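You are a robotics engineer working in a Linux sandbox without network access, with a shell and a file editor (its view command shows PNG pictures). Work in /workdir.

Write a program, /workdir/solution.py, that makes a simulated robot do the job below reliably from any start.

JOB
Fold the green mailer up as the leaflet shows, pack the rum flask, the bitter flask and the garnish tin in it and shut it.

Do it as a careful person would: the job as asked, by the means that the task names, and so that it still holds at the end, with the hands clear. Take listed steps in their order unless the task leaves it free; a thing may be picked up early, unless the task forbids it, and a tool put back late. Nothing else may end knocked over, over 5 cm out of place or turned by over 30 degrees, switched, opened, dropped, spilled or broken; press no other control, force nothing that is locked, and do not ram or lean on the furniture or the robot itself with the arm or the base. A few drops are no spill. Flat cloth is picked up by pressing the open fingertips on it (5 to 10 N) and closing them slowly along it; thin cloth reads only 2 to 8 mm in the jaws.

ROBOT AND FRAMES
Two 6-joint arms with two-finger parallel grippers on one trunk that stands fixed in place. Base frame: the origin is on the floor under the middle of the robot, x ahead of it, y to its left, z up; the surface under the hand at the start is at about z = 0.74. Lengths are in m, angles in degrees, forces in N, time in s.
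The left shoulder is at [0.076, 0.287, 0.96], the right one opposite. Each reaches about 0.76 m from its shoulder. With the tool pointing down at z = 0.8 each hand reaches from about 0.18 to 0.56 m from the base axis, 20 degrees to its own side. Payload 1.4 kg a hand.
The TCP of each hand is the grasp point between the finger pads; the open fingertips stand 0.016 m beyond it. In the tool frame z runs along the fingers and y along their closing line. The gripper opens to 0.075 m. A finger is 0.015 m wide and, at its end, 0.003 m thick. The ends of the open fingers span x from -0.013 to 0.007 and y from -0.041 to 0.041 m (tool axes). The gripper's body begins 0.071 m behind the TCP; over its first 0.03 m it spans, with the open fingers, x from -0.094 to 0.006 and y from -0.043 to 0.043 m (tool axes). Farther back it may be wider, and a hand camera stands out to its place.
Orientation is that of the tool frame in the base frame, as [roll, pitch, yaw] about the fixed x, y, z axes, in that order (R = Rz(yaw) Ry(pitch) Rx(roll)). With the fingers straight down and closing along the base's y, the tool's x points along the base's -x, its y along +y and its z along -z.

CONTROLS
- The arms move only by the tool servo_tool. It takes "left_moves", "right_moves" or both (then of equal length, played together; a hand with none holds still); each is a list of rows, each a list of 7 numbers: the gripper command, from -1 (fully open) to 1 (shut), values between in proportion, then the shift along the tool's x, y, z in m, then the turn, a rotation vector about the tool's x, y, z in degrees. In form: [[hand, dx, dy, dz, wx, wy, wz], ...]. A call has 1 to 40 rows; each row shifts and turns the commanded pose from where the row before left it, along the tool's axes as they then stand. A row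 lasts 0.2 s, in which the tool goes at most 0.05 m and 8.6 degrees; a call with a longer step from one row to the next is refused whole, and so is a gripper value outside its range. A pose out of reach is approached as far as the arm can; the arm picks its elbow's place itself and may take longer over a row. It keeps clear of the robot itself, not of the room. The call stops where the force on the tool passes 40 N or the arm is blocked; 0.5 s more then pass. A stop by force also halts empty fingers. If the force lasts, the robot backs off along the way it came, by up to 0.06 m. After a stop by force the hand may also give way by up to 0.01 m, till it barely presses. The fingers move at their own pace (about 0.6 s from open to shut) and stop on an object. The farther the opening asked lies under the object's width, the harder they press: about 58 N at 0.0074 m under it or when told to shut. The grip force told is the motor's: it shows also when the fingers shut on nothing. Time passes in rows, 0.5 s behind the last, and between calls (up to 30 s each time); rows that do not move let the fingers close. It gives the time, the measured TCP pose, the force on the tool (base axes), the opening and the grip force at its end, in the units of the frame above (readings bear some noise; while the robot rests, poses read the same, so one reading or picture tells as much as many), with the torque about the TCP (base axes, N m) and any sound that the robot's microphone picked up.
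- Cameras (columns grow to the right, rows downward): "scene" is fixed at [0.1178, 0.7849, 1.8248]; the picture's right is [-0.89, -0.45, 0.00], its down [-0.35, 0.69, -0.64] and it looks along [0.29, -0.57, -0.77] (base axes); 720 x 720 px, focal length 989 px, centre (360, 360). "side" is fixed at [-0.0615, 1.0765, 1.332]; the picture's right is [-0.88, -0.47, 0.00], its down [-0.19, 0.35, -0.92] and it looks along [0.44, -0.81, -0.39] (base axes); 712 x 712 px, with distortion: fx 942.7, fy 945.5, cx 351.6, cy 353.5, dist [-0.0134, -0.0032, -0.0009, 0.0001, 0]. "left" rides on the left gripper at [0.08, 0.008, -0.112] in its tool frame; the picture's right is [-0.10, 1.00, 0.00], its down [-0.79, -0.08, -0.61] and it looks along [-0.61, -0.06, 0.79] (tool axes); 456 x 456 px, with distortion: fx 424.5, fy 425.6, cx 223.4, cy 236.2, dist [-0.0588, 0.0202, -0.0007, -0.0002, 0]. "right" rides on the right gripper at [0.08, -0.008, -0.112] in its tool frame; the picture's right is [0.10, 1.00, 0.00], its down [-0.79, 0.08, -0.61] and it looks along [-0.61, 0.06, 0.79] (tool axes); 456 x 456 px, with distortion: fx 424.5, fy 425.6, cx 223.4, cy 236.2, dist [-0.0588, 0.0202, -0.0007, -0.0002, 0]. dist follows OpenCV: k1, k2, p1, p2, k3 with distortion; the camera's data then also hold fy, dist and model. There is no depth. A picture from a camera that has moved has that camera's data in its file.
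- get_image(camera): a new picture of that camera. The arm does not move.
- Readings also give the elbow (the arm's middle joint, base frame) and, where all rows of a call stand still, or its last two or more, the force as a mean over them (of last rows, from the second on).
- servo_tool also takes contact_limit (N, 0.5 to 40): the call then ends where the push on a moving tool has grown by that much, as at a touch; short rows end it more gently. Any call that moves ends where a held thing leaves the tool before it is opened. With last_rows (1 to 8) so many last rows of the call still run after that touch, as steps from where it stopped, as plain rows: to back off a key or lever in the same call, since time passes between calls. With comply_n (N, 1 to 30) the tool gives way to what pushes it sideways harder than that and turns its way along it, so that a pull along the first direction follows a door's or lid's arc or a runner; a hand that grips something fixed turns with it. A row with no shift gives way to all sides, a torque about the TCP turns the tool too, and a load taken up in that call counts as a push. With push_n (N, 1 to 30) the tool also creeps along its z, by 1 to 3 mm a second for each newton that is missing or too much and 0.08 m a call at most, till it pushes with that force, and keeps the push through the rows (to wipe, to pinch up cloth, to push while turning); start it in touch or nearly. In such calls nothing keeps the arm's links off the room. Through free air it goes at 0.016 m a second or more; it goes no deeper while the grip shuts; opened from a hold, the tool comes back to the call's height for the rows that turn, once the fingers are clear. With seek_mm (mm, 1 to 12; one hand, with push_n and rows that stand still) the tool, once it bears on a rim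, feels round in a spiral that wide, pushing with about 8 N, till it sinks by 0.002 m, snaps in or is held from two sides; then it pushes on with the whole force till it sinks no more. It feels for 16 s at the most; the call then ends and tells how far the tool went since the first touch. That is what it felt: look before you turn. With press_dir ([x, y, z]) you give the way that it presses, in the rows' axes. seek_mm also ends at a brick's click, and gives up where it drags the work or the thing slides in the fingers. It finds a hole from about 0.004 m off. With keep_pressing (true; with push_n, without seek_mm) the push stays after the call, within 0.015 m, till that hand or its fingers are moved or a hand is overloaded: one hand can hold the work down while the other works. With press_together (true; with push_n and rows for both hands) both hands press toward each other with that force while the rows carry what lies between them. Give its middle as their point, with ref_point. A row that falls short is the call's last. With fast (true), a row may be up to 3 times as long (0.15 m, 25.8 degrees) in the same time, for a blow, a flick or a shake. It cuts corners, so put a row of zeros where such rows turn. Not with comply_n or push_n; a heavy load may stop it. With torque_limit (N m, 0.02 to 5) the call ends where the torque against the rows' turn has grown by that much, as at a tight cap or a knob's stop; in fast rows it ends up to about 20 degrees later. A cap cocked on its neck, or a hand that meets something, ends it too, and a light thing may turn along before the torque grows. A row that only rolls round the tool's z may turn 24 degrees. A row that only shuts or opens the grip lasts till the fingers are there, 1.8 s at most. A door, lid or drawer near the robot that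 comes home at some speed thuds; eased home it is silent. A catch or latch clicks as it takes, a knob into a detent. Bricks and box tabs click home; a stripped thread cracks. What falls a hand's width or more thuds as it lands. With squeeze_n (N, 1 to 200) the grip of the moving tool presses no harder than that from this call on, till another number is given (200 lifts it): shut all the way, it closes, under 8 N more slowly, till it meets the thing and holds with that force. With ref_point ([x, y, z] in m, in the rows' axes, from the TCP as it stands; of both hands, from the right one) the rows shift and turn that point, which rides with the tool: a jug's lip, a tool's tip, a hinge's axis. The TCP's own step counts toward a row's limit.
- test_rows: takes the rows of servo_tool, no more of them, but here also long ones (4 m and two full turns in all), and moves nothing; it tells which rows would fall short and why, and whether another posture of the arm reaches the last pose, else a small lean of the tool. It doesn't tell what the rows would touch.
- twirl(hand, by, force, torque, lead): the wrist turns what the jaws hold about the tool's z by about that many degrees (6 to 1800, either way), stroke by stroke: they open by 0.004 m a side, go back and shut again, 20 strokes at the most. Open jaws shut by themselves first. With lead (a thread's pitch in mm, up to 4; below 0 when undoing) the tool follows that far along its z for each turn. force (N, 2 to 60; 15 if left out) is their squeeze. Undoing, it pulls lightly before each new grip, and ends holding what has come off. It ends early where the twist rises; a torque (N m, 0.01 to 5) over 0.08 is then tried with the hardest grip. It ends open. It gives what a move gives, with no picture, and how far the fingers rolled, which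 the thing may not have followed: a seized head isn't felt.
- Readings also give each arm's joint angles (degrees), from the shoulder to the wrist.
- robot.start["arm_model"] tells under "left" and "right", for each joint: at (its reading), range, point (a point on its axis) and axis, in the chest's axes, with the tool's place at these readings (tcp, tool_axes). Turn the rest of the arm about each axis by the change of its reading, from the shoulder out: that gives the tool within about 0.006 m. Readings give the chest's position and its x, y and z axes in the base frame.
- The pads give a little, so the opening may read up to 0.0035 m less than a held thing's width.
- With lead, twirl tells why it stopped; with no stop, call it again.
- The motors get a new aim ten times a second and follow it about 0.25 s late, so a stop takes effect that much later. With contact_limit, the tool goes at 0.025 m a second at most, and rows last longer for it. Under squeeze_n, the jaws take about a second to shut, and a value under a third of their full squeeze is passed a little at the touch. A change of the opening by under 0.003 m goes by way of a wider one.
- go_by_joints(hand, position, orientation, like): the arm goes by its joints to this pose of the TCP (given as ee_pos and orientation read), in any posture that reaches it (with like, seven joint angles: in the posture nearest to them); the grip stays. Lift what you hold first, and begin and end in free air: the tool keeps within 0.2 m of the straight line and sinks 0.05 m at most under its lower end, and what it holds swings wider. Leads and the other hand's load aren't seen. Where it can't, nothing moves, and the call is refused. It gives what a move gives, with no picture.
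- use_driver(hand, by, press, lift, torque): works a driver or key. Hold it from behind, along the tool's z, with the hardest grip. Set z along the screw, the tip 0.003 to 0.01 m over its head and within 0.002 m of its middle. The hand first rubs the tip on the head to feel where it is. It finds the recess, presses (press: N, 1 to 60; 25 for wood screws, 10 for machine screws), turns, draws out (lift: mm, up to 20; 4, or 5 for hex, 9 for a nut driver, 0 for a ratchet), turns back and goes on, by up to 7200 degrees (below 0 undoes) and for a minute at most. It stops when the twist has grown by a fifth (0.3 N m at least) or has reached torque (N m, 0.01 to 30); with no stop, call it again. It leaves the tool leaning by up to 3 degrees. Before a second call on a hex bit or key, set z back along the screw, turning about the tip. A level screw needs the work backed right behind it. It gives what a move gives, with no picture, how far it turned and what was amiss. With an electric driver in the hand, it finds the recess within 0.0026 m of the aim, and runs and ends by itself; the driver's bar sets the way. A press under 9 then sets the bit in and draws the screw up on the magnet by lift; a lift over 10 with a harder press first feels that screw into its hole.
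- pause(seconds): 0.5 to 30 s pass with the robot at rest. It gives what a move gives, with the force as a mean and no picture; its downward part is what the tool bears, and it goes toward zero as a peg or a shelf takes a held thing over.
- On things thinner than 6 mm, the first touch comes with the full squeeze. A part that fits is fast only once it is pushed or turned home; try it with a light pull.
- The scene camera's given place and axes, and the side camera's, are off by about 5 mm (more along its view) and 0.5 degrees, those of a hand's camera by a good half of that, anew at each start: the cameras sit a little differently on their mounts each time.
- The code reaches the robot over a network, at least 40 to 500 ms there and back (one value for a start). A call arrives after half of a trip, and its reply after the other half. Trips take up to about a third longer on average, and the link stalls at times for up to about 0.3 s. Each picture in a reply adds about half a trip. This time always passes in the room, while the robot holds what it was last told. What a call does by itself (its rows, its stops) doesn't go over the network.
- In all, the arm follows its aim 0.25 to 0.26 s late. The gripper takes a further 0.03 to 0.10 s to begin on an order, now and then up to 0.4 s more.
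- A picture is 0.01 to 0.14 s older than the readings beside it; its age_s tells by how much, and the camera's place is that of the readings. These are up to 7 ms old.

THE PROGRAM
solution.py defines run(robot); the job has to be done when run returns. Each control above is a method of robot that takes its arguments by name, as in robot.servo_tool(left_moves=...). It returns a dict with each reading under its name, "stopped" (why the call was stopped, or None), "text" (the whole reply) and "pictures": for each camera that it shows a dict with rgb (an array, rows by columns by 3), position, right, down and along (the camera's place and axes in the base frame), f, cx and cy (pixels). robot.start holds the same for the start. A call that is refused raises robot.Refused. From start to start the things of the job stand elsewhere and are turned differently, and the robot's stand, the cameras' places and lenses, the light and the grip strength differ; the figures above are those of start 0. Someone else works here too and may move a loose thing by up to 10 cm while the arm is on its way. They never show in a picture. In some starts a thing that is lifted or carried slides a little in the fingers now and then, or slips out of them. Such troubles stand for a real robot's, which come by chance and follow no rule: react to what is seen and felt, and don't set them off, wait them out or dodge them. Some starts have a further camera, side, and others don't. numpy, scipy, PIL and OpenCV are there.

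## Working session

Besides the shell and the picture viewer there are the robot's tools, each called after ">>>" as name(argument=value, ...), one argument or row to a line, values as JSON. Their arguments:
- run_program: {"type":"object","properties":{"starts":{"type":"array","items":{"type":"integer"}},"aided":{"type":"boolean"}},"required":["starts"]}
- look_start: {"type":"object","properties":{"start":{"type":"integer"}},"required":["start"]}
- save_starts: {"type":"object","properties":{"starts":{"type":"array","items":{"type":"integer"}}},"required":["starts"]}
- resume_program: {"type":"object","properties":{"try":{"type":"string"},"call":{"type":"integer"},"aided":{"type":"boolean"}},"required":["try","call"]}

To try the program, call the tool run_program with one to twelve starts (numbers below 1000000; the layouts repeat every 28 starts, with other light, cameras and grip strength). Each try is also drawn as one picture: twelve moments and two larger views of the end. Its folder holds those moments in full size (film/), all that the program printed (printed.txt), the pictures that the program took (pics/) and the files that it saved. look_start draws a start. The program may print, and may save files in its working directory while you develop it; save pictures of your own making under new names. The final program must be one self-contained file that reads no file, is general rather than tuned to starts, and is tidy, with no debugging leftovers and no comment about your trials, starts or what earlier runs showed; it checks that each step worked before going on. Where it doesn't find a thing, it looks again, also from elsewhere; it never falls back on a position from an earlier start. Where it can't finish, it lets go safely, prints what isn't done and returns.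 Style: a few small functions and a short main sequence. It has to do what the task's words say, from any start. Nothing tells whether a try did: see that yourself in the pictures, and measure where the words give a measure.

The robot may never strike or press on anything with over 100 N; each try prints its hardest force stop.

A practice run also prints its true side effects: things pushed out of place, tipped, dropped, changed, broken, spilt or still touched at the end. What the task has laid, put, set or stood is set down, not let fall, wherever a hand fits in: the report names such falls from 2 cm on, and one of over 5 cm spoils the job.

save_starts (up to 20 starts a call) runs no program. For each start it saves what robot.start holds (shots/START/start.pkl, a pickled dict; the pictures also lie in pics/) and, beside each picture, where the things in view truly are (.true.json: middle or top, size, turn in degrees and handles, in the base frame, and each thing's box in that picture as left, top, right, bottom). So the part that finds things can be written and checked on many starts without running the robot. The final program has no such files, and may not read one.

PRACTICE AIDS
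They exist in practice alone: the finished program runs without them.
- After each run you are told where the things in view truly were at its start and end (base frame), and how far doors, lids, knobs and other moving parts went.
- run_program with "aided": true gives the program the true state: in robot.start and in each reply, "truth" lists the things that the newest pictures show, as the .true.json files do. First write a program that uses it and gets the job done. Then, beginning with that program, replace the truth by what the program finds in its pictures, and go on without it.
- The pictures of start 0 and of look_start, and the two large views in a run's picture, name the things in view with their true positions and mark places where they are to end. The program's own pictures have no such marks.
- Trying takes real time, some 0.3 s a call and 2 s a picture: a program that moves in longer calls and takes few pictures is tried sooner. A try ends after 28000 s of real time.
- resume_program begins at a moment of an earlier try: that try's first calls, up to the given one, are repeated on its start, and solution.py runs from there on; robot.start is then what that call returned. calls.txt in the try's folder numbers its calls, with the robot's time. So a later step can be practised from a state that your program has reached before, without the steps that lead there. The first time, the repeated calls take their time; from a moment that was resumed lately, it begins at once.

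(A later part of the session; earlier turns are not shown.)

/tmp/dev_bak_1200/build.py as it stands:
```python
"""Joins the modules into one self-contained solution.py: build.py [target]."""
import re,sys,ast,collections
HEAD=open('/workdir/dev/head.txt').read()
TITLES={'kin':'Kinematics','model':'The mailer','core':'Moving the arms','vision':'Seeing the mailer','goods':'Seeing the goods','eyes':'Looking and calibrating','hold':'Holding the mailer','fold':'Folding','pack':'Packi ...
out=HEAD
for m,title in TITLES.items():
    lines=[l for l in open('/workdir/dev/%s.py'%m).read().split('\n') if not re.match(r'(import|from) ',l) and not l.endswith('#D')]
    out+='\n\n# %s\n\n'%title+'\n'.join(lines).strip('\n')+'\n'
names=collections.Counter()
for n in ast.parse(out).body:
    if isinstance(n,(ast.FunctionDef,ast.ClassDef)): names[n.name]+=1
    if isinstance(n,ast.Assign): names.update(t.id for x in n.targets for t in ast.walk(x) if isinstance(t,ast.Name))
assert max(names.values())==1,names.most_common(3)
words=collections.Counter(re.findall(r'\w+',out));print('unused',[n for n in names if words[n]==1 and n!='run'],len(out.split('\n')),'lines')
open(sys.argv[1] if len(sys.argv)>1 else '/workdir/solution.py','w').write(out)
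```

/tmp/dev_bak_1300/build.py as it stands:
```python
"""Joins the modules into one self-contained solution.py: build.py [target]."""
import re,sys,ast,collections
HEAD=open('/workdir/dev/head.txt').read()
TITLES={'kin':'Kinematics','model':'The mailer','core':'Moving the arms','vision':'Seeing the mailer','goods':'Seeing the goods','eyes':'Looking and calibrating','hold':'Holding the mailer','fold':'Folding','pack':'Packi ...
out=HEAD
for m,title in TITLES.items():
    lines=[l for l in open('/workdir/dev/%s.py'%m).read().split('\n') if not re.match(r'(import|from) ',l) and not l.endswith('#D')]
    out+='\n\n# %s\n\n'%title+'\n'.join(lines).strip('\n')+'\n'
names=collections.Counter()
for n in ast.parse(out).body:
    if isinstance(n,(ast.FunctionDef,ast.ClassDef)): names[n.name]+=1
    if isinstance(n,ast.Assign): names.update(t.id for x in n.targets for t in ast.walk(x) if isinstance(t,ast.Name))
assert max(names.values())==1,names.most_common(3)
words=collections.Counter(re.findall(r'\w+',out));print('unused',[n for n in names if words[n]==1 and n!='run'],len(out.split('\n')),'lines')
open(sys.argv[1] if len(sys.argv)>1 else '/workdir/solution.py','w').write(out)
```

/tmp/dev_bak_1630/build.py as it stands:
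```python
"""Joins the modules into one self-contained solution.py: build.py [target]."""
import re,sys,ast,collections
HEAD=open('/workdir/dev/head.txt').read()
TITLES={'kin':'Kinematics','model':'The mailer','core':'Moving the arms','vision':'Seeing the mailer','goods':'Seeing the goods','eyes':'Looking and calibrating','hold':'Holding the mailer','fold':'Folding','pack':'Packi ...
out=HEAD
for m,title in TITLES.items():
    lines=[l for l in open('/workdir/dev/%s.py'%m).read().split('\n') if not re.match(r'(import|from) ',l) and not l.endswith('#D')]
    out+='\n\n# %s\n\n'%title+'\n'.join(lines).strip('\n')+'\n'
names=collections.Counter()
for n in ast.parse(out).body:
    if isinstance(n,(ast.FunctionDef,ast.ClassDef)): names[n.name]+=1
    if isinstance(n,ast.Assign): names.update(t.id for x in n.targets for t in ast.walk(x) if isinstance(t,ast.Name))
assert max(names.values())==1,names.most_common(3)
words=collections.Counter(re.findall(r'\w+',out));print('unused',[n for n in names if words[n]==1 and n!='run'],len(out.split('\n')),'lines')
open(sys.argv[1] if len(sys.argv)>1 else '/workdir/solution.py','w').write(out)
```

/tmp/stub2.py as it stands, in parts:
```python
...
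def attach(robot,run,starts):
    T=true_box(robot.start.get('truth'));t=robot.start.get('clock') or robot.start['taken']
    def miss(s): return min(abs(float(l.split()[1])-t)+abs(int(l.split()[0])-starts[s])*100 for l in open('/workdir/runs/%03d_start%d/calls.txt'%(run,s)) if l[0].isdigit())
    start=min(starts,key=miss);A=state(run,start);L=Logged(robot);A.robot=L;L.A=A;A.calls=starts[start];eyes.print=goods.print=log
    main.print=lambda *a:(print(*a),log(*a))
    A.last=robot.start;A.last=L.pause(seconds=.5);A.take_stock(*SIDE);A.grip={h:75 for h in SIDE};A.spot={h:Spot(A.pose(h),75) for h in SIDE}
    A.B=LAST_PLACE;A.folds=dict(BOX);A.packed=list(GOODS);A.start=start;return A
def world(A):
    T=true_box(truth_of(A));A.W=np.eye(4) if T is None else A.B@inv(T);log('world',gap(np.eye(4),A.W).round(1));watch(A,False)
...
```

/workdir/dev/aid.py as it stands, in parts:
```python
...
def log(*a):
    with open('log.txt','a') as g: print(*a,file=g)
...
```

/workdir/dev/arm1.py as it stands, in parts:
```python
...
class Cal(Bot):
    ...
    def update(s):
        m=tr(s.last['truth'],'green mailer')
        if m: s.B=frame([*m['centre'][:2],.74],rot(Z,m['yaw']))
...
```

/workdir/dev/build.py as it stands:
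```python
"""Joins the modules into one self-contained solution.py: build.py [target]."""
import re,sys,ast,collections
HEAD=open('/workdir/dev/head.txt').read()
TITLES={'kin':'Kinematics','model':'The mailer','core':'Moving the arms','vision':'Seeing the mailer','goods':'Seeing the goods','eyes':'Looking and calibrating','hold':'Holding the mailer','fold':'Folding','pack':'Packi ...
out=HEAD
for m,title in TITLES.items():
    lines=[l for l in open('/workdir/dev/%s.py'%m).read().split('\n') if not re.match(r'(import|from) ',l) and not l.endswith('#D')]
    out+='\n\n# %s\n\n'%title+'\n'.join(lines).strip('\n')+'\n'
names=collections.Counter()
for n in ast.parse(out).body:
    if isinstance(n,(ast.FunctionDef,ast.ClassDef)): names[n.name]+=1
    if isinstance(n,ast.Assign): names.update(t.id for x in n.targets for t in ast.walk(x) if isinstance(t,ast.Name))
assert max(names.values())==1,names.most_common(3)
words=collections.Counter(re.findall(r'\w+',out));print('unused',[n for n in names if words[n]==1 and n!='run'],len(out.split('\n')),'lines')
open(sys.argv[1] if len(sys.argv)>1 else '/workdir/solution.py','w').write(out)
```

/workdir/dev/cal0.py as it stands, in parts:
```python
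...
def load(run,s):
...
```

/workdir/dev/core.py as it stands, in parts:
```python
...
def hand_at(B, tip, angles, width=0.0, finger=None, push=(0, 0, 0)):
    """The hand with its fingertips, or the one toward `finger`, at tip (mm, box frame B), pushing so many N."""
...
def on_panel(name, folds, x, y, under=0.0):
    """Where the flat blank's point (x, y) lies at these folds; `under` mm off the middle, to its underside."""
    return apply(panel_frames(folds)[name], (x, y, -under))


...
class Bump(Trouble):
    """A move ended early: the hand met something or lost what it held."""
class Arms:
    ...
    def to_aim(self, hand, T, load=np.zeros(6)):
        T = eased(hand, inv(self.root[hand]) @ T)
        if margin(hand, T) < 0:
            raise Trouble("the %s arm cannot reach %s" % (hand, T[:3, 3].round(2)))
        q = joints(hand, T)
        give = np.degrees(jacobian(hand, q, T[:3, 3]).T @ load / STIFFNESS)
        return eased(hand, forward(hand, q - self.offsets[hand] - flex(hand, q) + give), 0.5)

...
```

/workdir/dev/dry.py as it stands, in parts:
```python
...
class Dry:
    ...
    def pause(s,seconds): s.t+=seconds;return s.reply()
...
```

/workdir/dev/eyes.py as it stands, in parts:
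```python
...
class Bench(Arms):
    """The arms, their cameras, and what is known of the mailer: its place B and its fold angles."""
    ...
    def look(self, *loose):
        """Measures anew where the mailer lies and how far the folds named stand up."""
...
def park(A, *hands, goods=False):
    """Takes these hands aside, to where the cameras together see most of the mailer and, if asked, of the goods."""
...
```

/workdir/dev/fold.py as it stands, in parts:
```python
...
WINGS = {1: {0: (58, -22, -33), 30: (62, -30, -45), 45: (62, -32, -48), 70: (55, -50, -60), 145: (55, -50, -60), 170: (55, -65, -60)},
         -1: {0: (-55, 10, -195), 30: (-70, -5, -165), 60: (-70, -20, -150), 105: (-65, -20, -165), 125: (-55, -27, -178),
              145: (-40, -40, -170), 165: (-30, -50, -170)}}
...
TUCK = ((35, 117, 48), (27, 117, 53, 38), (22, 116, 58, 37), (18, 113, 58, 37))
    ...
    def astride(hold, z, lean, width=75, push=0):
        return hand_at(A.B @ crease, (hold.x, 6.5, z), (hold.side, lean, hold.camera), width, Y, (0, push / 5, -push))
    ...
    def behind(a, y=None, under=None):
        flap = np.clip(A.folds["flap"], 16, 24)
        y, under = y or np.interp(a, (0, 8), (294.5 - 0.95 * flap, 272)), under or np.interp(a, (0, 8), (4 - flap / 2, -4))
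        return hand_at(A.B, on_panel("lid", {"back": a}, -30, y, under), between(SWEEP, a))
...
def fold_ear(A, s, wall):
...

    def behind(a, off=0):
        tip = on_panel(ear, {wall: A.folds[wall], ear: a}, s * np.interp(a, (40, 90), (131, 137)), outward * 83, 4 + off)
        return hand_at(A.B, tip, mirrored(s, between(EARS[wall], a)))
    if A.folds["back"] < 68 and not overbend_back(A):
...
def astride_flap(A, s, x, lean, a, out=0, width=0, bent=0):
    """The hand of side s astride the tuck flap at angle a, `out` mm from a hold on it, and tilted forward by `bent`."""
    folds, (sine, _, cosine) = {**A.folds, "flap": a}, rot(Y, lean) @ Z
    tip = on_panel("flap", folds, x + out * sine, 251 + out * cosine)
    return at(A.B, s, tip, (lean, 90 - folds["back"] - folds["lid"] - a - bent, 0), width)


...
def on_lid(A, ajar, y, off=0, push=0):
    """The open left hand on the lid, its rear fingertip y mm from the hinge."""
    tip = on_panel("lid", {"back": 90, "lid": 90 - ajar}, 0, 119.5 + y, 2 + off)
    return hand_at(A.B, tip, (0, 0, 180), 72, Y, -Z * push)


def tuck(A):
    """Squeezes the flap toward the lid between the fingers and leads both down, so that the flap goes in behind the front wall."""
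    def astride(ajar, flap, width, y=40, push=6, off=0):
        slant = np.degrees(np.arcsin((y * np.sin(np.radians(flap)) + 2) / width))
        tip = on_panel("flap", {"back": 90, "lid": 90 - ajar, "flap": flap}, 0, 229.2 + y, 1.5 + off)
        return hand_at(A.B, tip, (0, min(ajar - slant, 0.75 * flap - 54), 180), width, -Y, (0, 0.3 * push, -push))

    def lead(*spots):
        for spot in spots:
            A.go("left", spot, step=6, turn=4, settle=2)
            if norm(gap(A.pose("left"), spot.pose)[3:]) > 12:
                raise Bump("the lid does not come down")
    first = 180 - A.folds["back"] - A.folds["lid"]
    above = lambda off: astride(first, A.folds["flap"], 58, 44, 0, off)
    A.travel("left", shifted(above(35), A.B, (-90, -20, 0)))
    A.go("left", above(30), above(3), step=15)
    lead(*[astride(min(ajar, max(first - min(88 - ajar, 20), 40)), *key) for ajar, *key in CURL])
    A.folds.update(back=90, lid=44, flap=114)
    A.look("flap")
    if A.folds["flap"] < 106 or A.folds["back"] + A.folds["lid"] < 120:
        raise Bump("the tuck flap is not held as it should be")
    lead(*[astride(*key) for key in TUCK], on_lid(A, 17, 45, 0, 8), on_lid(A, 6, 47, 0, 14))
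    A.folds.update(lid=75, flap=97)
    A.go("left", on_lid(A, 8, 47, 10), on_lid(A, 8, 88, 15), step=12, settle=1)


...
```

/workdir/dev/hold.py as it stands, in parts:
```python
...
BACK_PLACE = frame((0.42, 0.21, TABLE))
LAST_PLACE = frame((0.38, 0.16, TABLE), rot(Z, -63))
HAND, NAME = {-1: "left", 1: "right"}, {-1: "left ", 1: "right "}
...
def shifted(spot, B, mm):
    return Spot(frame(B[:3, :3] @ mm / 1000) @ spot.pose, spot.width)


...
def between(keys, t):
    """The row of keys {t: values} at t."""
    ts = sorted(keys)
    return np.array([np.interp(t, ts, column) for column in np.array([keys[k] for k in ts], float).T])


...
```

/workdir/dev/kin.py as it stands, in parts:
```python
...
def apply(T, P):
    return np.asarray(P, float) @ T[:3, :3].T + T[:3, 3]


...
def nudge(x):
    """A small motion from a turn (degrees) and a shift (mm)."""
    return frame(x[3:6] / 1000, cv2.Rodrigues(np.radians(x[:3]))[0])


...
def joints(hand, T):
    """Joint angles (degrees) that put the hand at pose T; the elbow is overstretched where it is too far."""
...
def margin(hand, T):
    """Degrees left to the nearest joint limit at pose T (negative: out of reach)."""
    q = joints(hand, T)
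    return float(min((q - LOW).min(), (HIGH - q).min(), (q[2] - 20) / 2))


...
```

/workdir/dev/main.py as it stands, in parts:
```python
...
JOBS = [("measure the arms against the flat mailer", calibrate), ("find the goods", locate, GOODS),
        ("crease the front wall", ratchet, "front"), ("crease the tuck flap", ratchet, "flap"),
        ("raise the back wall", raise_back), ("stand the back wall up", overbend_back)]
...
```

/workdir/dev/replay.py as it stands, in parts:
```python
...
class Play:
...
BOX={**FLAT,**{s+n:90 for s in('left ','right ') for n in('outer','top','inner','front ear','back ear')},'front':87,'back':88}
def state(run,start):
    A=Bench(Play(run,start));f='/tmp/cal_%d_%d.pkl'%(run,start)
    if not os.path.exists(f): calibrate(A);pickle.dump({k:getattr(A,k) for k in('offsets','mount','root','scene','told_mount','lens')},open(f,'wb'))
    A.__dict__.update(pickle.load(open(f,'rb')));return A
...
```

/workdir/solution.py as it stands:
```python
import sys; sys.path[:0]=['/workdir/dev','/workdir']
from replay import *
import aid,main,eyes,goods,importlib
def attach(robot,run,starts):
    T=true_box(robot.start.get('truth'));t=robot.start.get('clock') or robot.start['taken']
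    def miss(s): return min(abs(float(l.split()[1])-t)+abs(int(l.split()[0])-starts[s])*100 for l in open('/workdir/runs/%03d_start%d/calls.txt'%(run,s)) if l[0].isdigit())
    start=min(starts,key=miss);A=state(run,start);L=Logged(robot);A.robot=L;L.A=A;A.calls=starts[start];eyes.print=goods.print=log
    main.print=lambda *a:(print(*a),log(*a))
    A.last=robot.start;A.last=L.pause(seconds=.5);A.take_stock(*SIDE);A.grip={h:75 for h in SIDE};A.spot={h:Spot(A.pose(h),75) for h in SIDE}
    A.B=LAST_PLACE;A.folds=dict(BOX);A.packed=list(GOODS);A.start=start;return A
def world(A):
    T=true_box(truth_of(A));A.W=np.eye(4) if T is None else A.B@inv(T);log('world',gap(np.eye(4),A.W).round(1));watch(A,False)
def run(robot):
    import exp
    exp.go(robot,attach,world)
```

```bash
cd /workdir; python3 - <<'E'
p='dev/fold.py';s=open(p).read()
s=s.replace("width, -Y, (0, 0.3 * push, -push))","width, -Y, -Z * push)").replace("y=40, push=6, off=0","y=40, push=5, off=0")
a=s.index("\n    def lead(*spots):");b=s.index("    first = 180 - A.folds")
s=s[:a]+s[b:]
s=s.replace('''def tuck(A):''','''def lead(A, drift, *spots):
    """Takes the left hand with the lid through the spots, making up for its drift toward the hinge; gives that drift."""
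    for spot in spots:
        A.go("left", shifted(spot, A.B, -Y * drift)._replace(load=spot.load), step=6, turn=4, settle=2)
        miss = A.tip("left", A.B) - 1000 * apply(inv(A.B) @ spot.pose, TIP)
        if norm(miss) > 13:
            raise Bump("the lid does not come down")
        drift = np.clip(drift + 0.6 * (miss[1] - 1), -4, 9)
    return drift


def tuck(A):''')
s=s.replace("    lead(*[astride(min(","    drift = lead(A, 0, *[astride(min(")
s=s.replace('''    lead(*[astride(*key) for key in TUCK], on_lid(A, 17, 45, 0, 8), on_lid(A, 6, 47, 0, 14))
    A.folds.update(lid=75, flap=97)
    A.go("left", on_lid(A, 8, 47, 10), on_lid(A, 8, 88, 15), step=12, settle=1)
''','''    lead(A, drift, *[astride(*key) for key in TUCK], on_lid(A, 17, 48, 0, 8), on_lid(A, 6, 51, 0, 12))
    A.robot.pause(seconds=2)
    A.folds.update(lid=75, flap=97)
    A.go("left", on_lid(A, 8, 51, 12), on_lid(A, 8, 88, 18), step=12, settle=1)
    A.look("flap")
    if A.folds["back"] + A.folds["lid"] < 151:
        raise Bump("the tuck flap has come out again")
''')
open(p,'w').write(s)
E
cat > dev/exp.py <<'E'
from replay import *
import main,fold
def go(robot,attach,world):
    A=attach(robot,80,{233:463,229:509})
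    if A.start==229: A.folds.update({'flap':50,'left wing':90,'right wing':90})
    A.look('flap');world(A)
    try:
        for j in JOBS[15 if A.start==233 else 18:]:
            ok=j[1](A,*j[2:]);log('==',j[0],ok)
            if not ok: break
    except Trouble as e: log(e)
E
cut -c1-160 /tmp/dry.txt | grep -v "ratchet\|fold_ear\|raise_back\|overbend\|lift_side\|latch\|roll_side\|stand_back\|reach_behind"
```

```text
== 15 207 calls 438 s l-35/0/180 l-35/0/180 NOT OK roll the right wall l-35/0/180 l-35/0/180 l-35/0/180 l-35/0/180 l-35/0/180 l-35/0/180 TROUBLE fold the left b
== 12 266 calls 670 s l-35/0/180 l-35/0/180 NOT OK roll the right wall NOT OK roll the left wall l-35/0/180
   fold_wing:274 r/rwing:2
   fold_wing:272T ease:2
   fold_wing:276 l/lwing:1
   crease_flap:287 ease:-3
```

>>> resume_program(
  try="080_start229",
  call=509,
  aided=true,
)

```text
start 229: the program ran to its end; ended at 1211 s after 41 calls; force stops 0; side effects: none; picture: runs/085_start229/film.png
truly, at the start (base frame, m): green mailer middle [0.351, 0.167, 0.741], turned -86.0 degrees; rum flask middle [0.523, -0.368, 0.76], turned 149.0 degrees; green mailer inside top [0.355, 0.167, 0.743], turned -86.0 degrees; bitter flask middle [0.444, -0.321, 0.76], turned 145.0 degrees; garnish tin middle [0.365, -0.274, 0.759], turned 152.0 degrees; green mailer right outer wall middle [0.359, 0.037, 0.741], turned to -0.0 degrees (shut 90.0, open 0.0); green mailer right front ear middle [0.272, 0.041, 0.741], turned to -0.0 degrees (shut 90.0, open 0.0); green mailer right wall top middle [0.362, 0.002, 0.741], turned to 0.0 degrees (shut 90.0, open 0.0); green mailer front wall middle [0.263, 0.161, 0.741], turned to 0.0 degrees (shut 90.0, open 0.0);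 green mailer right inner wall middle [0.364, -0.032, 0.741], turned to 0.0 degrees (shut 90.0, open 0.0); green mailer right back ear middle [0.445, 0.053, 0.741], turned to 0.0 degrees (shut 90.0, open 0.0); green mailer back wall middle [0.439, 0.172, 0.741], turned to -0.0 degrees (shut 90.0, open 0.0); green mailer right lid wing middle [0.533, 0.068, 0.741], turned to 0.0 degrees (shut 90.0, open 0.0); green mailer left front ear middle [0.257, 0.281, 0.741], turned to -0.0 degrees (shut 90.0, open 0.0); green mailer left outer wall middle [0.343, 0.297, 0.741], turned to -0.0 degrees (shut 90.0, open 0.0); green mailer lid middle [0.525, 0.178, 0.741], turned to -0.0 degrees (shut 90.0, open 0.0)
truly, at the end (base frame, m): green mailer middle [0.39, 0.16, 0.741], turned -60.0 degrees; bitter flask middle [0.39, 0.166, 0.753], turned 120.0 degrees; garnish tin middle [0.422, 0.116, 0.752], turned 119.0 degrees; goods board middle [0.445, -0.321, 0.745], turned 59.0 degrees; green mailer right front ear middle [0.409, 0.062, 0.773], turned to 89.5 degrees (shut 90.0, open 0.0); green mailer right wall top middle [0.438, 0.078, 0.804], turned to 91.8 degrees (shut 90.0, open 0.0); green mailer right outer wall middle [0.439, 0.075, 0.773], turned to 89.6 degrees (shut 90.0, open 0.0); green mailer right inner wall middle [0.436, 0.082, 0.773], turned to 87.5 degrees (shut 90.0, open 0.0); green mailer right lid wing middle [0.434, 0.087, 0.779], turned to 92.8 degrees (shut 90.0, open 0.0); green mailer front wall middle [0.34, 0.131, 0.773], turned to 87.2 degrees (shut 90.0, open 0.0); green mailer tuck flap middle [0.343, 0.133, 0.773], turned to 88.8 degrees (shut 90.0, open 0.0)
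truly, parts that move: green mailer right outer wall turns from 90 (shut) to 0 (open) degrees: -0 at the start, -0 to 89.6 on the way, 89.6 at the end; green mailer right front ear turns from 90 (shut) to 0 (open) degrees: -0 at the start, -0 to 89.5 on the way, 89.5 at the end; green mailer right wall top turns from 90 (shut) to 0 (open) degrees: 0 at the start, 0 to 92 on the way, 91.8 at the end; green mailer front wall turns from 90 (shut) to 0 (open) degrees: 0 at the start, 0 to 87.6 on the way, 87.2 at the end; green mailer right inner wall turns from 90 (shut) to 0 (open) degrees: 0 at the start, 0 to 87.5 on the way, 87.5 at the end; green mailer right back ear turns from 90 (shut) to 0 (open) degrees: 0 at the start, 0 to 0 on the way, 0 at the end; green mailer back wall turns from 90 (shut) to 0 (open) degrees: -0 at the start, -0 to 91.2 on the way, 91.2 at the end; green mailer right lid wing turns from 90 (shut) to 0 (open) degrees: 0 at the start, 0 to 92.9 on the way, 92.8 at the end
```

```bash
cd /workdir; d=$(ls -d runs/08*_start229 | tail -n 1); cut -c1-170 $d/log.txt
```

```text
world [ 0.   0.   0.5  4.1 -2.6  0. ]
  look shut:340 v3 n552 sh0.95 err[0.3 0.4 0.0] bk:86>86(1)/88 lid:3>3(1)/1 flap:48>48(1)/49
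#519 tuck:321 l[-89 55 239]e[1 -2 -1]F[-3 -2 -2]w57.8 fr=88 bk=88 flap=49 lwing=91 louter=90 ltop=93 linner=87 rwing=93 rtop=92 rinner=87 
#520 tuck:322 l[0 56 216]e[0 1 0]F[4 3 1]w57.8 lid=2 router=90 
#521 lead:305 l[-1 24 185]e[-1 3 1]F[-5 -3 0]w57.7 bk=90 lid=12 flap=67 
#522 lead:305 l[-1 9 163]e[-1 1 1]F[-1 -2 3]w58.0 lid=17 flap=79 
#523 lead:305 l[-1 3 145]e[-1 -2 2]F[-4 -4 1]w51.5 lid=20 flap=93 stopped in row 6 (left hand): the held thing left the tool; the commanded pose is now the measured one
#526 lead:305 l[-2 3 144]e[-2 -3 1]F[2 0 4]w52.9 lid=22 flap=90 
#527 lead:305 l[-2 0 136]e[-2 -6 1]F[3 1 4]w48.0 lid=26 flap=101 
#528 lead:305 l[-2 -3 127]e[-2 -7 0]F[-2 -4 3]w47.9 lid=31 flap=108 
#529 lead:305 l[-2 -8 117]e[-2 -7 -1]F[3 0 4]w48.5 lid=38 flap=113 
#530 lead:305 l[-2 -14 106]e[-2 -6 -2]F[2 1 2]w48.5 lid=47 flap=115 rfrE=90 
  look tuck:325 v3 n479 sh0.86 err[-0.9 3.3 -0.1] bk:90>94(1)/91 lid:44>44(1)/47 flap:114>116(1)/115
#534 lead:305 l[-1 -21 92]e[-1 -7 -3]F[2 -1 3]w48.5 lid=57 flap=117 box[1 -3 1|0 0 0] 
#535 lead:305 l[-1 -17 84]e[-1 -4 1]F[0 -2 6]w52.3 lid=60 flap=121 box[1 -3 1|0 0 0] 
#536 lead:305 l[-1 -13 76]e[-1 -1 0]F[-1 -1 3]w57.3 lid=64 flap=124 
#537 lead:305 l[0 -15 70]e[0 1 -1]F[-1 1 4]w58.5 lid=68 
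#538 lead:305 l[0 -20 79]e[0 4 -1]F[-3 0 6]w69.7 flap=105 
#539 lead:305 l[0 -27 68]e[0 4 -4]F[-1 1 5]w69.5 lid=84 flap=94 box[1 -3 1|1 0 0] 
#541 tuck:331 l[0 -62 96]e[0 1 -1]F[3 1 -1]w72.3 box[1 -4 1|0 0 0] 
  look tuck:332 v3 n464 sh0.81 err[-0.6 0.6 -0.7] bk:94>92(1)/91 lid:75>80(2)/84 flap:97>97(12)/94
#545 shut:346 l[1 -69 64]e[1 -2 -2]F[0 1 2]w72.3 lid=91 flap=89 
#547 shut:349 l[0 -68 190]e[0 0 -1]F[0 0 -1]w72.3 
#548 shut:350 l[-517 -80 184]e[0 1 0]F[0 1 0]w74.8 
  look shut:351 v2 n482 sh0.92 err[-1.7 3.2 0.0] fr:87>87(1)/87 bk:92>93(1)/? lid:88>89(11)/? flap:90>90(12)/89
== shut the lid True
```

```bash
cd /workdir; python3 - <<'E'
p='dev/fold.py';s=open(p).read()
s=s.replace("width, -Y, -Z * push)","width, -Y, (0, 0.13 * push, -push))").replace("(miss[1] - 1), -4, 9)","(miss[1] - 0.5), -5, 9)")
open(p,'w').write(s)
p='dev/hold.py';s=open(p).read();s=s.replace("rot(Z, -63))","rot(Z, -62))");open(p,'w').write(s)
E
grep -n "0.13 \* push" dev/fold.py
cat > dev/exp.py <<'E'
from replay import *
import main,fold
def go(robot,attach,world):
    A=attach(robot,80,{229:509})
    A.folds.update({'flap':50,'left wing':90,'right wing':90})
    A.look('flap');world(A);plain=fold.take_flap
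    def take(A,s,x,lean,*loose):
        plain(A,s,x,lean,*loose)
        if loose:
            A.go('left',*[astride_flap(A,s,x,lean,a) for a in (30,10,-5)],settle=2);A.folds['flap']=-5;A.look();A.folds['right wing']=-20
    fold.take_flap=take
    try:
        for j in (JOBS[15],JOBS[17],JOBS[18]):
            ok=j[1](A,*j[2:]);log('==',j[0],ok)
    except Trouble as e: log(e)
E
cat > /tmp/t.py <<'E'
import sys,time;sys.path[:0]=['/workdir/dev','/workdir']
from replay import *
for st,d in ((233,(0,0,0)),(244,(0,0,0)),(244,(3,-8,8))):
  A=state(80,st);A.B=LAST_PLACE@nudge(np.array([0,0,*d,0.]));A.folds=dict(BOX);t=time.time()
  for a,off,dx in ((-10,9,45),(-10,9,0),(-30,9,45),(-30,9,0),(0,0,0),(15,0,0)):
    tip=on_panel('right wing',{**A.folds,'right wing':a},128,178,4+off)
    spots=[hand_at(A.B,tip,between(WINGS[1],a)-Y*lean) for lean in range(24)]
    k=max(range(24),key=lambda k:min(12,margin('right',inv(A.root['right'])@spots[k].pose)));sp=shifted(spots[k],A.B,(dx,0,0))
    T=A.to_aim('right',sp.pose);print(st,d,a,dx,'lean',k,joints('right',T).round(0),round(margin('right',T),1))
  print(time.time()-t)
E
python3 /tmp/t.py
```

```text
318:        return hand_at(A.B, tip, (0, min(ajar - slant, 0.75 * flap - 54), 180), width, -Y, (0, 0.13 * push, -push))
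233 (0, 0, 0) -10 45 lean 4 [ 24.  68.  35.  52.  29. -67.] 7.3
233 (0, 0, 0) -10 0 lean 4 [ 28.  63.  45.  39.  31. -59.] 12.6
233 (0, 0, 0) -30 45 lean 7 [ 25.  68.  37.  45.  29. -65.] 8.5
233 (0, 0, 0) -30 0 lean 7 [ 29.  64.  46.  34.  32. -57.] 12.8
233 (0, 0, 0) 0 0 lean 0 [ 28.  62.  46.  44.  31. -59.] 12.8
233 (0, 0, 0) 15 0 lean 0 [ 28.  57.  58.  34.  29. -54.] 18.9
0.0316464900970459
244 (0, 0, 0) -10 45 lean 4 [ 23.  67.  36.  54.  30. -66.] 8.2
244 (0, 0, 0) -10 0 lean 4 [ 28.  63.  47.  41.  31. -57.] 13.3
244 (0, 0, 0) -30 45 lean 6 [ 24.  69.  35.  51.  30. -64.] 7.3
244 (0, 0, 0) -30 0 lean 6 [ 29.  64.  44.  38.  32. -55.] 12.1
244 (0, 0, 0) 0 0 lean 0 [ 28.  62.  47.  46.  31. -58.] 13.5
244 (0, 0, 0) 15 0 lean 0 [ 27.  57.  59.  36.  29. -53.] 19.4
0.029898405075073242
244 (3, -8, 8) -10 45 lean 11 [ 24.  69.  35.  50.  28. -69.] 7.5
244 (3, -8, 8) -10 0 lean 11 [ 29.  64.  47.  36.  30. -60.] 13.3
244 (3, -8, 8) -30 45 lean 13 [ 25.  70.  33.  46.  29. -67.] 6.7
244 (3, -8, 8) -30 0 lean 13 [ 30.  65.  44.  33.  31. -58.] 12.2
244 (3, -8, 8) 0 0 lean 6 [ 29.  64.  44.  44.  30. -61.] 12.1
244 (3, -8, 8) 15 0 lean 2 [ 28.  63.  46.  43.  28. -56.] 13.2
0.029726743698120117
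```

>>> resume_program(
  try="080_start229",
  call=509,
  aided=true,
)

```text
start 229: the program ran to its end; ended at 1328 s after 90 calls; force stops 0; side effects: none; picture: runs/086_start229/film.png
truly, at the start (base frame, m): green mailer middle [0.351, 0.167, 0.741], turned -86.0 degrees; rum flask middle [0.523, -0.368, 0.76], turned 149.0 degrees; green mailer inside top [0.355, 0.167, 0.743], turned -86.0 degrees; bitter flask middle [0.444, -0.321, 0.76], turned 145.0 degrees; garnish tin middle [0.365, -0.274, 0.759], turned 152.0 degrees; green mailer right outer wall middle [0.359, 0.037, 0.741], turned to -0.0 degrees (shut 90.0, open 0.0); green mailer right front ear middle [0.272, 0.041, 0.741], turned to -0.0 degrees (shut 90.0, open 0.0); green mailer right wall top middle [0.362, 0.002, 0.741], turned to 0.0 degrees (shut 90.0, open 0.0); green mailer front wall middle [0.263, 0.161, 0.741], turned to 0.0 degrees (shut 90.0, open 0.0); green mailer right inner wall middle [0.364, -0.032, 0.741], turned to 0.0 degrees (shut 90.0, open 0.0); green mailer right back ear middle [0.445, 0.053, 0.741], turned to 0.0 degrees (shut 90.0, open 0.0); green mailer back wall middle [0.439, 0.172, 0.741], turned to -0.0 degrees (shut 90.0, open 0.0); green mailer right lid wing middle [0.533, 0.068, 0.741], turned to 0.0 degrees (shut 90.0, open 0.0); green mailer left front ear middle [0.257, 0.281, 0.741], turned to -0.0 degrees (shut 90.0, open 0.0); green mailer left outer wall middle [0.343, 0.297, 0.741], turned to -0.0 degrees (shut 90.0, open 0.0); green mailer lid middle [0.525, 0.178, 0.741], turned to -0.0 degrees (shut 90.0, open 0.0)
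truly, at the end (base frame, m): green mailer middle [0.386, 0.162, 0.741], turned -61.0 degrees; bitter flask middle [0.384, 0.165, 0.753], turned 118.0 degrees; garnish tin middle [0.415, 0.115, 0.752], turned 118.0 degrees; goods board middle [0.445, -0.321, 0.745], turned 59.0 degrees; green mailer right front ear middle [0.402, 0.062, 0.774], turned to 89.5 degrees (shut 90.0, open 0.0); green mailer right wall top middle [0.432, 0.078, 0.804], turned to 91.7 degrees (shut 90.0, open 0.0); green mailer right outer wall middle [0.433, 0.075, 0.773], turned to 89.6 degrees (shut 90.0, open 0.0); green mailer right inner wall middle [0.43, 0.082, 0.773], turned to 87.6 degrees (shut 90.0, open 0.0); green mailer right lid wing middle [0.427, 0.088, 0.78], turned to 95.8 degrees (shut 90.0, open 0.0); green mailer front wall middle [0.334, 0.133, 0.773], turned to 84.6 degrees (shut 90.0, open 0.0); green mailer tuck flap middle [0.338, 0.135, 0.775], turned to 89.5 degrees (shut 90.0, open 0.0)
truly, parts that move: green mailer right outer wall turns from 90 (shut) to 0 (open) degrees: -0 at the start, -0 to 89.6 on the way, 89.6 at the end; green mailer right front ear turns from 90 (shut) to 0 (open) degrees: -0 at the start, -0 to 89.5 on the way, 89.5 at the end; green mailer right wall top turns from 90 (shut) to 0 (open) degrees: 0 at the start, 0 to 92 on the way, 91.7 at the end; green mailer front wall turns from 90 (shut) to 0 (open) degrees: 0 at the start, 0 to 88.5 on the way, 84.6 at the end; green mailer right inner wall turns from 90 (shut) to 0 (open) degrees: 0 at the start, 0 to 87.6 on the way, 87.6 at the end; green mailer right back ear turns from 90 (shut) to 0 (open) degrees: 0 at the start, 0 to 89.5 on the way, 89.5 at the end; green mailer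 back wall turns from 90 (shut) to 0 (open) degrees: -0 at the start, -0 to 91.2 on the way, 91.2 at the end; green mailer right lid wing turns from 90 (shut) to 0 (open) degrees: 0 at the start, 0 to 169.2 on the way, 95.8 at the end
```

```bash
cd /workdir; d=$(ls -d runs/08*_start229 | tail -n 1); cut -c1-170 $d/log.txt; python3 dev/build.py; diff /tmp/sol_080.py solution.py
```

```text
world [ 0.   0.   0.5  4.2 -2.7  0. ]
#516 pinch:98 l[-35 -60 93]e[0 -1 0]F[-4 -2 0]w26.3 fr=88 bk=88 flap=49 lwing=91 louter=90 ltop=93 linner=87 rfrE=90 rwing=93 rtop=92 rinner=87 
  look pinch:99 v3 n513 sh0.86 err[-0.5 0.6 -0.1] fr:87>87(1)/88 bk:86>88(1)/88 lid:3>2(1)/1
#520 pinch:102 l[-34 -59 69]e[1 0 0]F[0 0 1]w26.3 
#521 pinch:103 l[-35 -58 39]e[0 1 0]F[1 0 0]w26.3 router=90 
#522 pinch:104 l[-35 -57 39]e[0 2 0]F[1 1 0]w6.8 
#523 pinch:108 l[-35 -57 38]e[0 1 -1]F[-1 -2 7]w2.4 
#524 pinch:114 l[-34 -58 37]e[1 -1 0]F[3 1 15]w2.3 
#525 pinch:117 l[-35 -57 38]e[0 0 0]F[-2 -1 4]w2.3 
  look pinch:118 v3 n406 sh0.94 err[-1.2 0.5 -0.7] bk:88>88(1)/88 lid:2>1(1)/1
#529 bring:171 l[-33 -56 39]e[0 3 1]F[1 0 2]w2.3 fr=86 lfrE=90 box[0 4 0|-1 0 1] 
#530 release:128 l[-34 -59 39]e[-1 2 0]F[1 0 0]w29.0 box[0 3 0|0 0 1] 
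#531 release:129 l[-34 -59 104]e[-1 2 0]F[1 -1 -2]w29.0 box[1 4 0|0 0 2] 
  look release:131 v3 n535 sh0.84 err[-1.2 0.0 -0.5] fr:85>85(1)/86 bk:88>88(1)/88 lid:1>1(1)/1
#535 take_flap:242 l[-510 -85 184]e[1 -1 0]F[-1 0 1]w75.4 rbkE=90 
  look take_flap:243 v2 n545 sh0.91 err[-1.2 2.3 -0.1] bk:88>88(1)/? lid:1>-0(1)/? flap:48>48(1)/? rwing:90>92(3)/93
#538 take_flap:247 l[-128 -5 219]e[1 0 0]F[0 -1 1]w56.1 
#539 take_flap:248 l[-46 45 187]e[-1 -1 -2]F[-1 -1 0]w56.1 
#540 take_flap:249 l[-45 46 187]e[0 0 -2]F[0 1 2]w2.2 
#541 take:10 l[-47 67 195]e[-2 3 -1]F[0 -2 -1]w2.2 lid=-3 flap=0 box[-1 -5 1|0 0 1] 
  look take:10 v3 n522 sh0.87 err[0.7 0.4 -1.1] bk:88>89(1)/88 lid:-0>-5(1)/-3 !flap:-5>-5(1)/0
#545 fold_wing:272 r[182 54 140]e[1 -1 1]F[-1 -6 1]w0.0 
#546 fold_wing:273 r[116 95 117]e[0 -1 -2]F[2 7 0]w0.0 
#547 fold_wing:274 r[48 51 123]e[0 -3 -1]F[0 -1 2]w0.0 rwing=169 
#548 fold_wing:276 r[101 26 127]e[0 1 0]F[-1 -7 2]w0.0 rwing=97 
#549 fold_wing:277 r[153 16 137]e[1 0 0]F[-1 2 -2]w0.0 
#550 fold_wing:278 r[336 -275 185]e[1 1 -1]F[0 1 -1]w74.9 
#551 leave_flap:256 l[-47 69 195]e[-1 1 0]F[1 2 1]w56.2 lid=-1 flap=13 
#552 leave_flap:257 l[-82 72 245]e[-1 0 -1]F[1 4 2]w56.2 
#553 leave_flap:258 l[-510 -83 184]e[0 1 0]F[2 0 0]w74.9 
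  look fold_wing:280 v2 n594 sh0.95 err[-0.5 3.1 -0.2] bk:89>88(1)/? lid:-5>-2(1)/? flap:-5>14(1)/? rwing:92>95(3)/97
== fold the right wing True
  look take_flap:243 v2 n595 sh0.95 err[-0.6 3.2 -0.2] bk:88>88(1)/? lid:-2>-2(1)/? flap:14>14(1)/?
#558 take_flap:247 l[-56 31 254]e[0 0 0]F[3 3 3]w56.0 
#559 take_flap:248 l[0 61 197]e[0 -1 2]F[1 0 0]w56.0 
#560 take_flap:249 l[0 61 197]e[0 0 1]F[0 0 0]w2.1 
#561 crease_flap:287 l[2 44 175]e[2 1 2]F[1 -1 2]w2.1 lid=3 flap=86 box[4 10 1|0 0 1] 
#563 crease_flap:290 l[1 51 190]e[1 2 1]F[1 1 -1]w2.1 flap=49 box[4 9 1|0 0 0] 
#564 leave_flap:256 l[0 50 189]e[0 1 1]F[0 0 -1]w55.9 lid=1 box[4 9 0|0 0 0] 
#565 leave_flap:257 l[-12 11 234]e[1 -2 -1]F[-1 1 -3]w55.9 box[4 9 0|0 0 0] 
#566 leave_flap:258 l[-509 -80 184]e[0 -2 0]F[-1 2 1]w74.8 box[3 8 0|0 0 0] 
  look crease_flap:292 v2 n604 sh0.94 err[-0.1 2.5 -0.4] bk:88>89(1)/? lid:-2>0(1)/? flap:52>49(1)/?
== fold the tuck flap True
  look shut:340 v2 n600 sh0.94 err[0.0 3.3 -0.4] bk:89>89(1)/? lid:0>0(1)/? flap:49>49(1)/?
#571 tuck:321 l[-90 58 243]e[0 0 3]F[-2 -1 -2]w58.0 box[0 -3 0|0 0 1] 
#572 tuck:322 l[1 57 217]e[1 1 1]F[3 2 2]w58.0 box[0 -3 0|0 0 0] 
#573 lead:305 l[0 24 187]e[0 3 3]F[-2 0 2]w58.0 lid=11 flap=66 box[0 -3 1|0 0 1] 
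#574 lead:305 l[0 9 163]e[0 1 2]F[-3 -3 3]w58.4 bk=91 lid=16 flap=80 box[0 -3 1|0 0 1] 
#575 lead:305 l[-1 4 145]e[-1 -1 2]F[-1 -2 3]w52.8 lid=18 flap=95 box[0 -3 1|0 0 1] 
#576 lead:305 l[-1 3 137]e[-1 -2 2]F[3 2 4]w48.0 lid=22 flap=107 box[1 -3 1|0 0 1] 
#577 lead:305 l[-1 0 128]e[-1 -1 1]F[3 1 4]w48.0 lid=26 flap=115 box[0 -3 1|0 0 1] 
#578 lead:305 l[-1 -3 119]e[-1 0 1]F[2 2 4]w48.0 lid=31 flap=120 box[0 -3 1|0 0 1] 
#579 lead:305 l[-1 -10 108]e[-1 0 0]F[2 1 4]w48.1 lid=41 flap=121 box[0 -3 1|0 0 0] 
  look tuck:325 v3 n508 sh0.87 err[-0.7 2.7 -0.1] bk:90>93(1)/91 lid:44>39(1)/41 flap:114>121(1)/121
#583 lead:305 l[-1 -16 95]e[-1 1 0]F[2 0 3]w48.7 lid=52 box[1 -3 1|0 0 0] 
#584 lead:305 l[0 -13 85]e[0 4 2]F[-1 -1 5]w52.4 lid=54 flap=127 box[1 -3 1|0 0 0] 
#585 lead:305 l[0 -12 78]e[0 6 2]F[1 -1 5]w57.9 lid=57 box[1 -4 1|0 0 0] 
#586 lead:305 l[1 -15 73]e[1 8 2]F[2 2 4]w57.9 lid=62 box[1 -4 1|0 0 0] 
#587 lead:305 l[1 -24 79]e[1 7 -1]F[-3 0 5]w72.4 lid=67 flap=100 box[1 -4 1|0 0 0] 
#588 lead:305 l[2 -31 69]e[2 5 -3]F[-1 2 6]w72.4 lid=84 flap=94 box[1 -6 1|0 1 0] 
#590 tuck:331 l[1 -62 96]e[1 2 -1]F[2 2 0]w72.3 lid=73 flap=99 box[2 -6 1|0 0 0] 
  look tuck:332 v3 n525 sh0.90 err[-0.8 -0.7 -0.4] bk:93>93(1)/91 lid:75>69(1)/73 flap:97>99(1)/99
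#594 shut:346 l[2 -67 65]e[2 1 -1]F[0 1 1]w72.4 lid=90 flap=90 
#596 shut:349 l[2 -68 191]e[2 0 0]F[-3 -1 -2]w72.3 
#597 shut:350 l[-511 -89 184]e[1 -2 -1]F[-1 0 0]w75.0 
  look shut:351 v2 n475 sh0.94 err[-1.4 2.6 -0.1] fr:85>86(1)/85 bk:93>93(1)/? lid:88>89(11)/? flap:90>90(12)/90
== shut the lid True
unused [] 1461 lines
729c729
< LAST_PLACE = frame((0.38, 0.16, TABLE), rot(Z, -60))
---
> LAST_PLACE = frame((0.38, 0.16, TABLE), rot(Z, -62))
947c947,948
< CURL = ((78, 66, 58, 43, 1), (72, 80, 58, 42, 2), (70, 95, 53, 40, 4), (68, 108, 48), (62, 113, 48), (55, 115, 48), (45, 116, 48))
---
> CURL = ((78, 66, 58, 43, 1), (72, 80, 58, 42, 2), (69, 95, 53, 40, 3), (65, 107, 48, 39, 3), (60, 112, 48, 40, 4),
>         (54, 115, 48, 40, 5), (45, 116, 48))
1167c1168
< def take_flap(A, s, x, lean):
---
> def take_flap(A, s, x, lean, *loose):
1172c1173
<     confirm(A, "flap")
---
>     confirm(A, "flap", *loose)
1195,1197c1196,1201
<         return hand_at(A.B, on_panel(wing, {**A.folds, wing: a}, s * 128, 178, 4 + off), between(WINGS[s], a))
<     take_flap(A, -s, 45, 45)
<     outside = shifted(behind(-10, 8), A.B, (45 * s, 0, 0))
---
>         tip = on_panel(wing, {**A.folds, wing: a}, s * 128, 178, 4 + off)
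>         spots = [hand_at(A.B, tip, between(WINGS[s], a) - Y * lean) for lean in range(24 if s > 0 else 1)]
>         return max(spots, key=lambda spot: min(12, margin(hand, inv(A.root[hand]) @ spot.pose)))
>     take_flap(A, -s, 45, 45, wing)
>     first = behind(np.clip(A.folds[wing], -25, 0) - 10, 9)
>     outside = shifted(first, A.B, (45 * s, 0, 0))
1199c1203
<     A.go(hand, outside, behind(-10, 8), step=20)
---
>     A.go(hand, outside, first, step=15)
1227a1232,1242
> def lead(A, drift, *spots):
>     """Takes the left hand with the lid through the spots, making up for its drift toward the hinge; gives that drift."""
>     for spot in spots:
>         A.go("left", shifted(spot, A.B, -Y * drift)._replace(load=spot.load), step=6, turn=4, settle=2)
>         miss = A.tip("left", A.B) - 1000 * apply(inv(A.B) @ spot.pose, TIP)
>         if norm(miss) > 13:
>             raise Bump("the lid does not come down")
>         drift = np.clip(drift + 0.6 * (miss[1] - 0.5), -5, 9)
>     return drift
> 
> 
1230,1231c1245,1246
<     def astride(ajar, flap, width, y=40, push=6, off=0):
<         ajar, slant = min(ajar, first), np.degrees(np.arcsin((y * np.sin(np.radians(flap)) + 2) / width))
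---
>     def astride(ajar, flap, width, y=40, push=5, off=0):
>         slant = np.degrees(np.arcsin((y * np.sin(np.radians(flap)) + 2) / width))
1233,1239c1248
<         return hand_at(A.B, tip, (0, min(ajar - slant, 0.75 * flap - 54), 180), width, -Y, (0, 0.3 * push, -push))
< 
<     def lead(*spots):
<         for spot in spots:
<             A.go("left", spot, step=6, turn=4, settle=2)
<             if norm(gap(A.pose("left"), spot.pose)[3:]) > 12:
<                 raise Bump("the lid does not come down")
---
>         return hand_at(A.B, tip, (0, min(ajar - slant, 0.75 * flap - 54), 180), width, -Y, (0, 0.13 * push, -push))
1244,1245c1253,1254
<     lead(*[astride(*key) for key in CURL])
<     A.folds.update(back=90, lid=43, flap=118)
---
>     drift = lead(A, 0, *[astride(min(ajar, max(first - min(88 - ajar, 20), 40)), *key) for ajar, *key in CURL])
>     A.folds.update(back=90, lid=44, flap=114)
1247,1249c1256,1259
<     if A.folds["flap"] < 106:
<         raise Bump("the tuck flap is not bent far enough")
<     lead(*[astride(*key) for key in TUCK], on_lid(A, 17, 45, 0, 8), on_lid(A, 6, 47, 0, 14))
---
>     if A.folds["flap"] < 106 or A.folds["back"] + A.folds["lid"] < 120:
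>         raise Bump("the tuck flap is not held as it should be")
>     lead(A, drift, *[astride(*key) for key in TUCK], on_lid(A, 17, 48, 0, 8), on_lid(A, 6, 51, 0, 12))
>     A.robot.pause(seconds=2)
1251c1261,1264
<     A.go("left", on_lid(A, 8, 47, 10), on_lid(A, 8, 88, 15), step=12, settle=1)
---
>     A.go("left", on_lid(A, 8, 51, 12), on_lid(A, 8, 88, 18), step=12, settle=1)
>     A.look("flap")
>     if A.folds["back"] + A.folds["lid"] < 151:
>         raise Bump("the tuck flap has come out again")
```

```bash
cd /workdir; python3 - <<'E'
p='dev/fold.py';s=open(p).read()
s=s.replace('''    def behind(a, off=0):
        tip = on_panel(wing, {**A.folds, wing: a}, s * 128, 178, 4 + off)
''','''    def behind(a, off=0, out=0):
        """The right hand leans to the front as far as it takes to keep its elbow bent."""
        tip = on_panel(wing, {**A.folds, wing: a}, s * 128, 178, 4 + off) + X * s * out
''')
s=s.replace('''    first = behind(np.clip(A.folds[wing], -25, 0) - 10, 9)
    outside = shifted(first, A.B, (45 * s, 0, 0))
''','''    outside, first = [behind(np.clip(A.folds[wing], -25, 0) - 10, 9, out) for out in (42, 0)]
''')
s=s.replace("    lead(A, drift, *[astride(*key) for key in TUCK]","    lead(A, drift + 2, *[astride(*key) for key in TUCK]").replace("norm(miss) > 13","norm(miss) > 15")
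open(p,'w').write(s)
E
python3 dev/build.py; cp solution.py /tmp/sol_087.py; grep -n "def fold_wing" -A24 solution.py; cat > /tmp/t.py <<'E'
import sys;sys.path[:0]=['/workdir/dev','/workdir']
from replay import Play,BOX,pickle,np
import solution as S
class P(Play):
    least=99
    def reply(s):
        r=Play.reply(s)
        for h in S.SIDE: r[h+'_gripper_width']=max(r[h+'_gripper_width'],.0025)
        return r
    def pause(s,seconds): return s.reply()
    def servo_tool(s,**k):
        for h in S.SIDE:
            for row in k.get(h+'_moves',[]):
                assert np.linalg.norm(row[1:4])<=.05 and np.linalg.norm(row[4:])<=8.6
                Play.servo_tool(s,**{h+'_moves':[row]});s.least=min(s.least,S.joints(h,s.T[h])[2])
        return s.reply()
for st,w,d in ((233,0,(0,0,0)),(244,-20,(3,-8,8)),(243,-14,(-3.5,8,-8))):
    R=P(80,st);A=S.Bench(R);c=pickle.load(open('/tmp/cal_80_%d.pkl'%st,'rb'));c.pop('lens');A.__dict__.update(c)
    A.B=S.LAST_PLACE@S.nudge(np.array([0,0,*d,0.]));A.folds={**BOX,'right wing':w};A.look=lambda *a:None;S.park(A,'left','right')
    for j in S.JOBS[15:]: R.least=99;print(st,j[0],j[1](A,*j[2:]),round(R.least))
E
timeout 100 python3 /tmp/t.py
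```

```text
unused [] 1461 lines
1191:def fold_wing(A, s):
1192-    """Sweeps a wing of the lid inward and well past square, while the other hand holds the lid."""
1193-    hand, wing = HAND[s], NAME[s] + "wing"
1194-
1195-    def behind(a, off=0, out=0):
1196-        """The right hand leans to the front as far as it takes to keep its elbow bent."""
1197-        tip = on_panel(wing, {**A.folds, wing: a}, s * 128, 178, 4 + off) + X * s * out
1198-        spots = [hand_at(A.B, tip, between(WINGS[s], a) - Y * lean) for lean in range(24 if s > 0 else 1)]
1199-        return max(spots, key=lambda spot: min(12, margin(hand, inv(A.root[hand]) @ spot.pose)))
1200-    take_flap(A, -s, 45, 45, wing)
1201-    outside, first = [behind(np.clip(A.folds[wing], -25, 0) - 10, 9, out) for out in (42, 0)]
1202-    A.travel(hand, shifted(outside, A.B, (20 * s, -40, 20)))
1203-    A.go(hand, outside, first, step=15)
1204-    A.go(hand, *[behind(a) for a in (*range(0, 151, 15), 162, 172)], step=10, settle=7 - 3 * s)
1205-    A.folds[wing] = 92
1206-    A.go(hand, *[behind(a) for a in (150, 130, 110, 90, 75)], step=15)
1207-    A.go(hand, shifted(A.spot[hand], A.B, (50 * s, -10, 10)))
1208-    park(A, hand)
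1209-    leave_flap(A, HAND[-s])
1210-    A.look(wing, "flap")
1211-    return A.folds[wing] > 66
1212-
1213-
1214-def crease_flap(A):
1215-    """Holds the tuck flap folded forward for a while."""
233 fold the right wing True 45
233 fold the left wing True 57
233 fold the tuck flap True 99
233 shut the lid True 68
244 fold the right wing True 44
244 fold the left wing True 46
244 fold the tuck flap True 99
244 shut the lid True 68
243 fold the right wing True 45
243 fold the left wing True 67
243 fold the tuck flap True 99
243 shut the lid True 70
```

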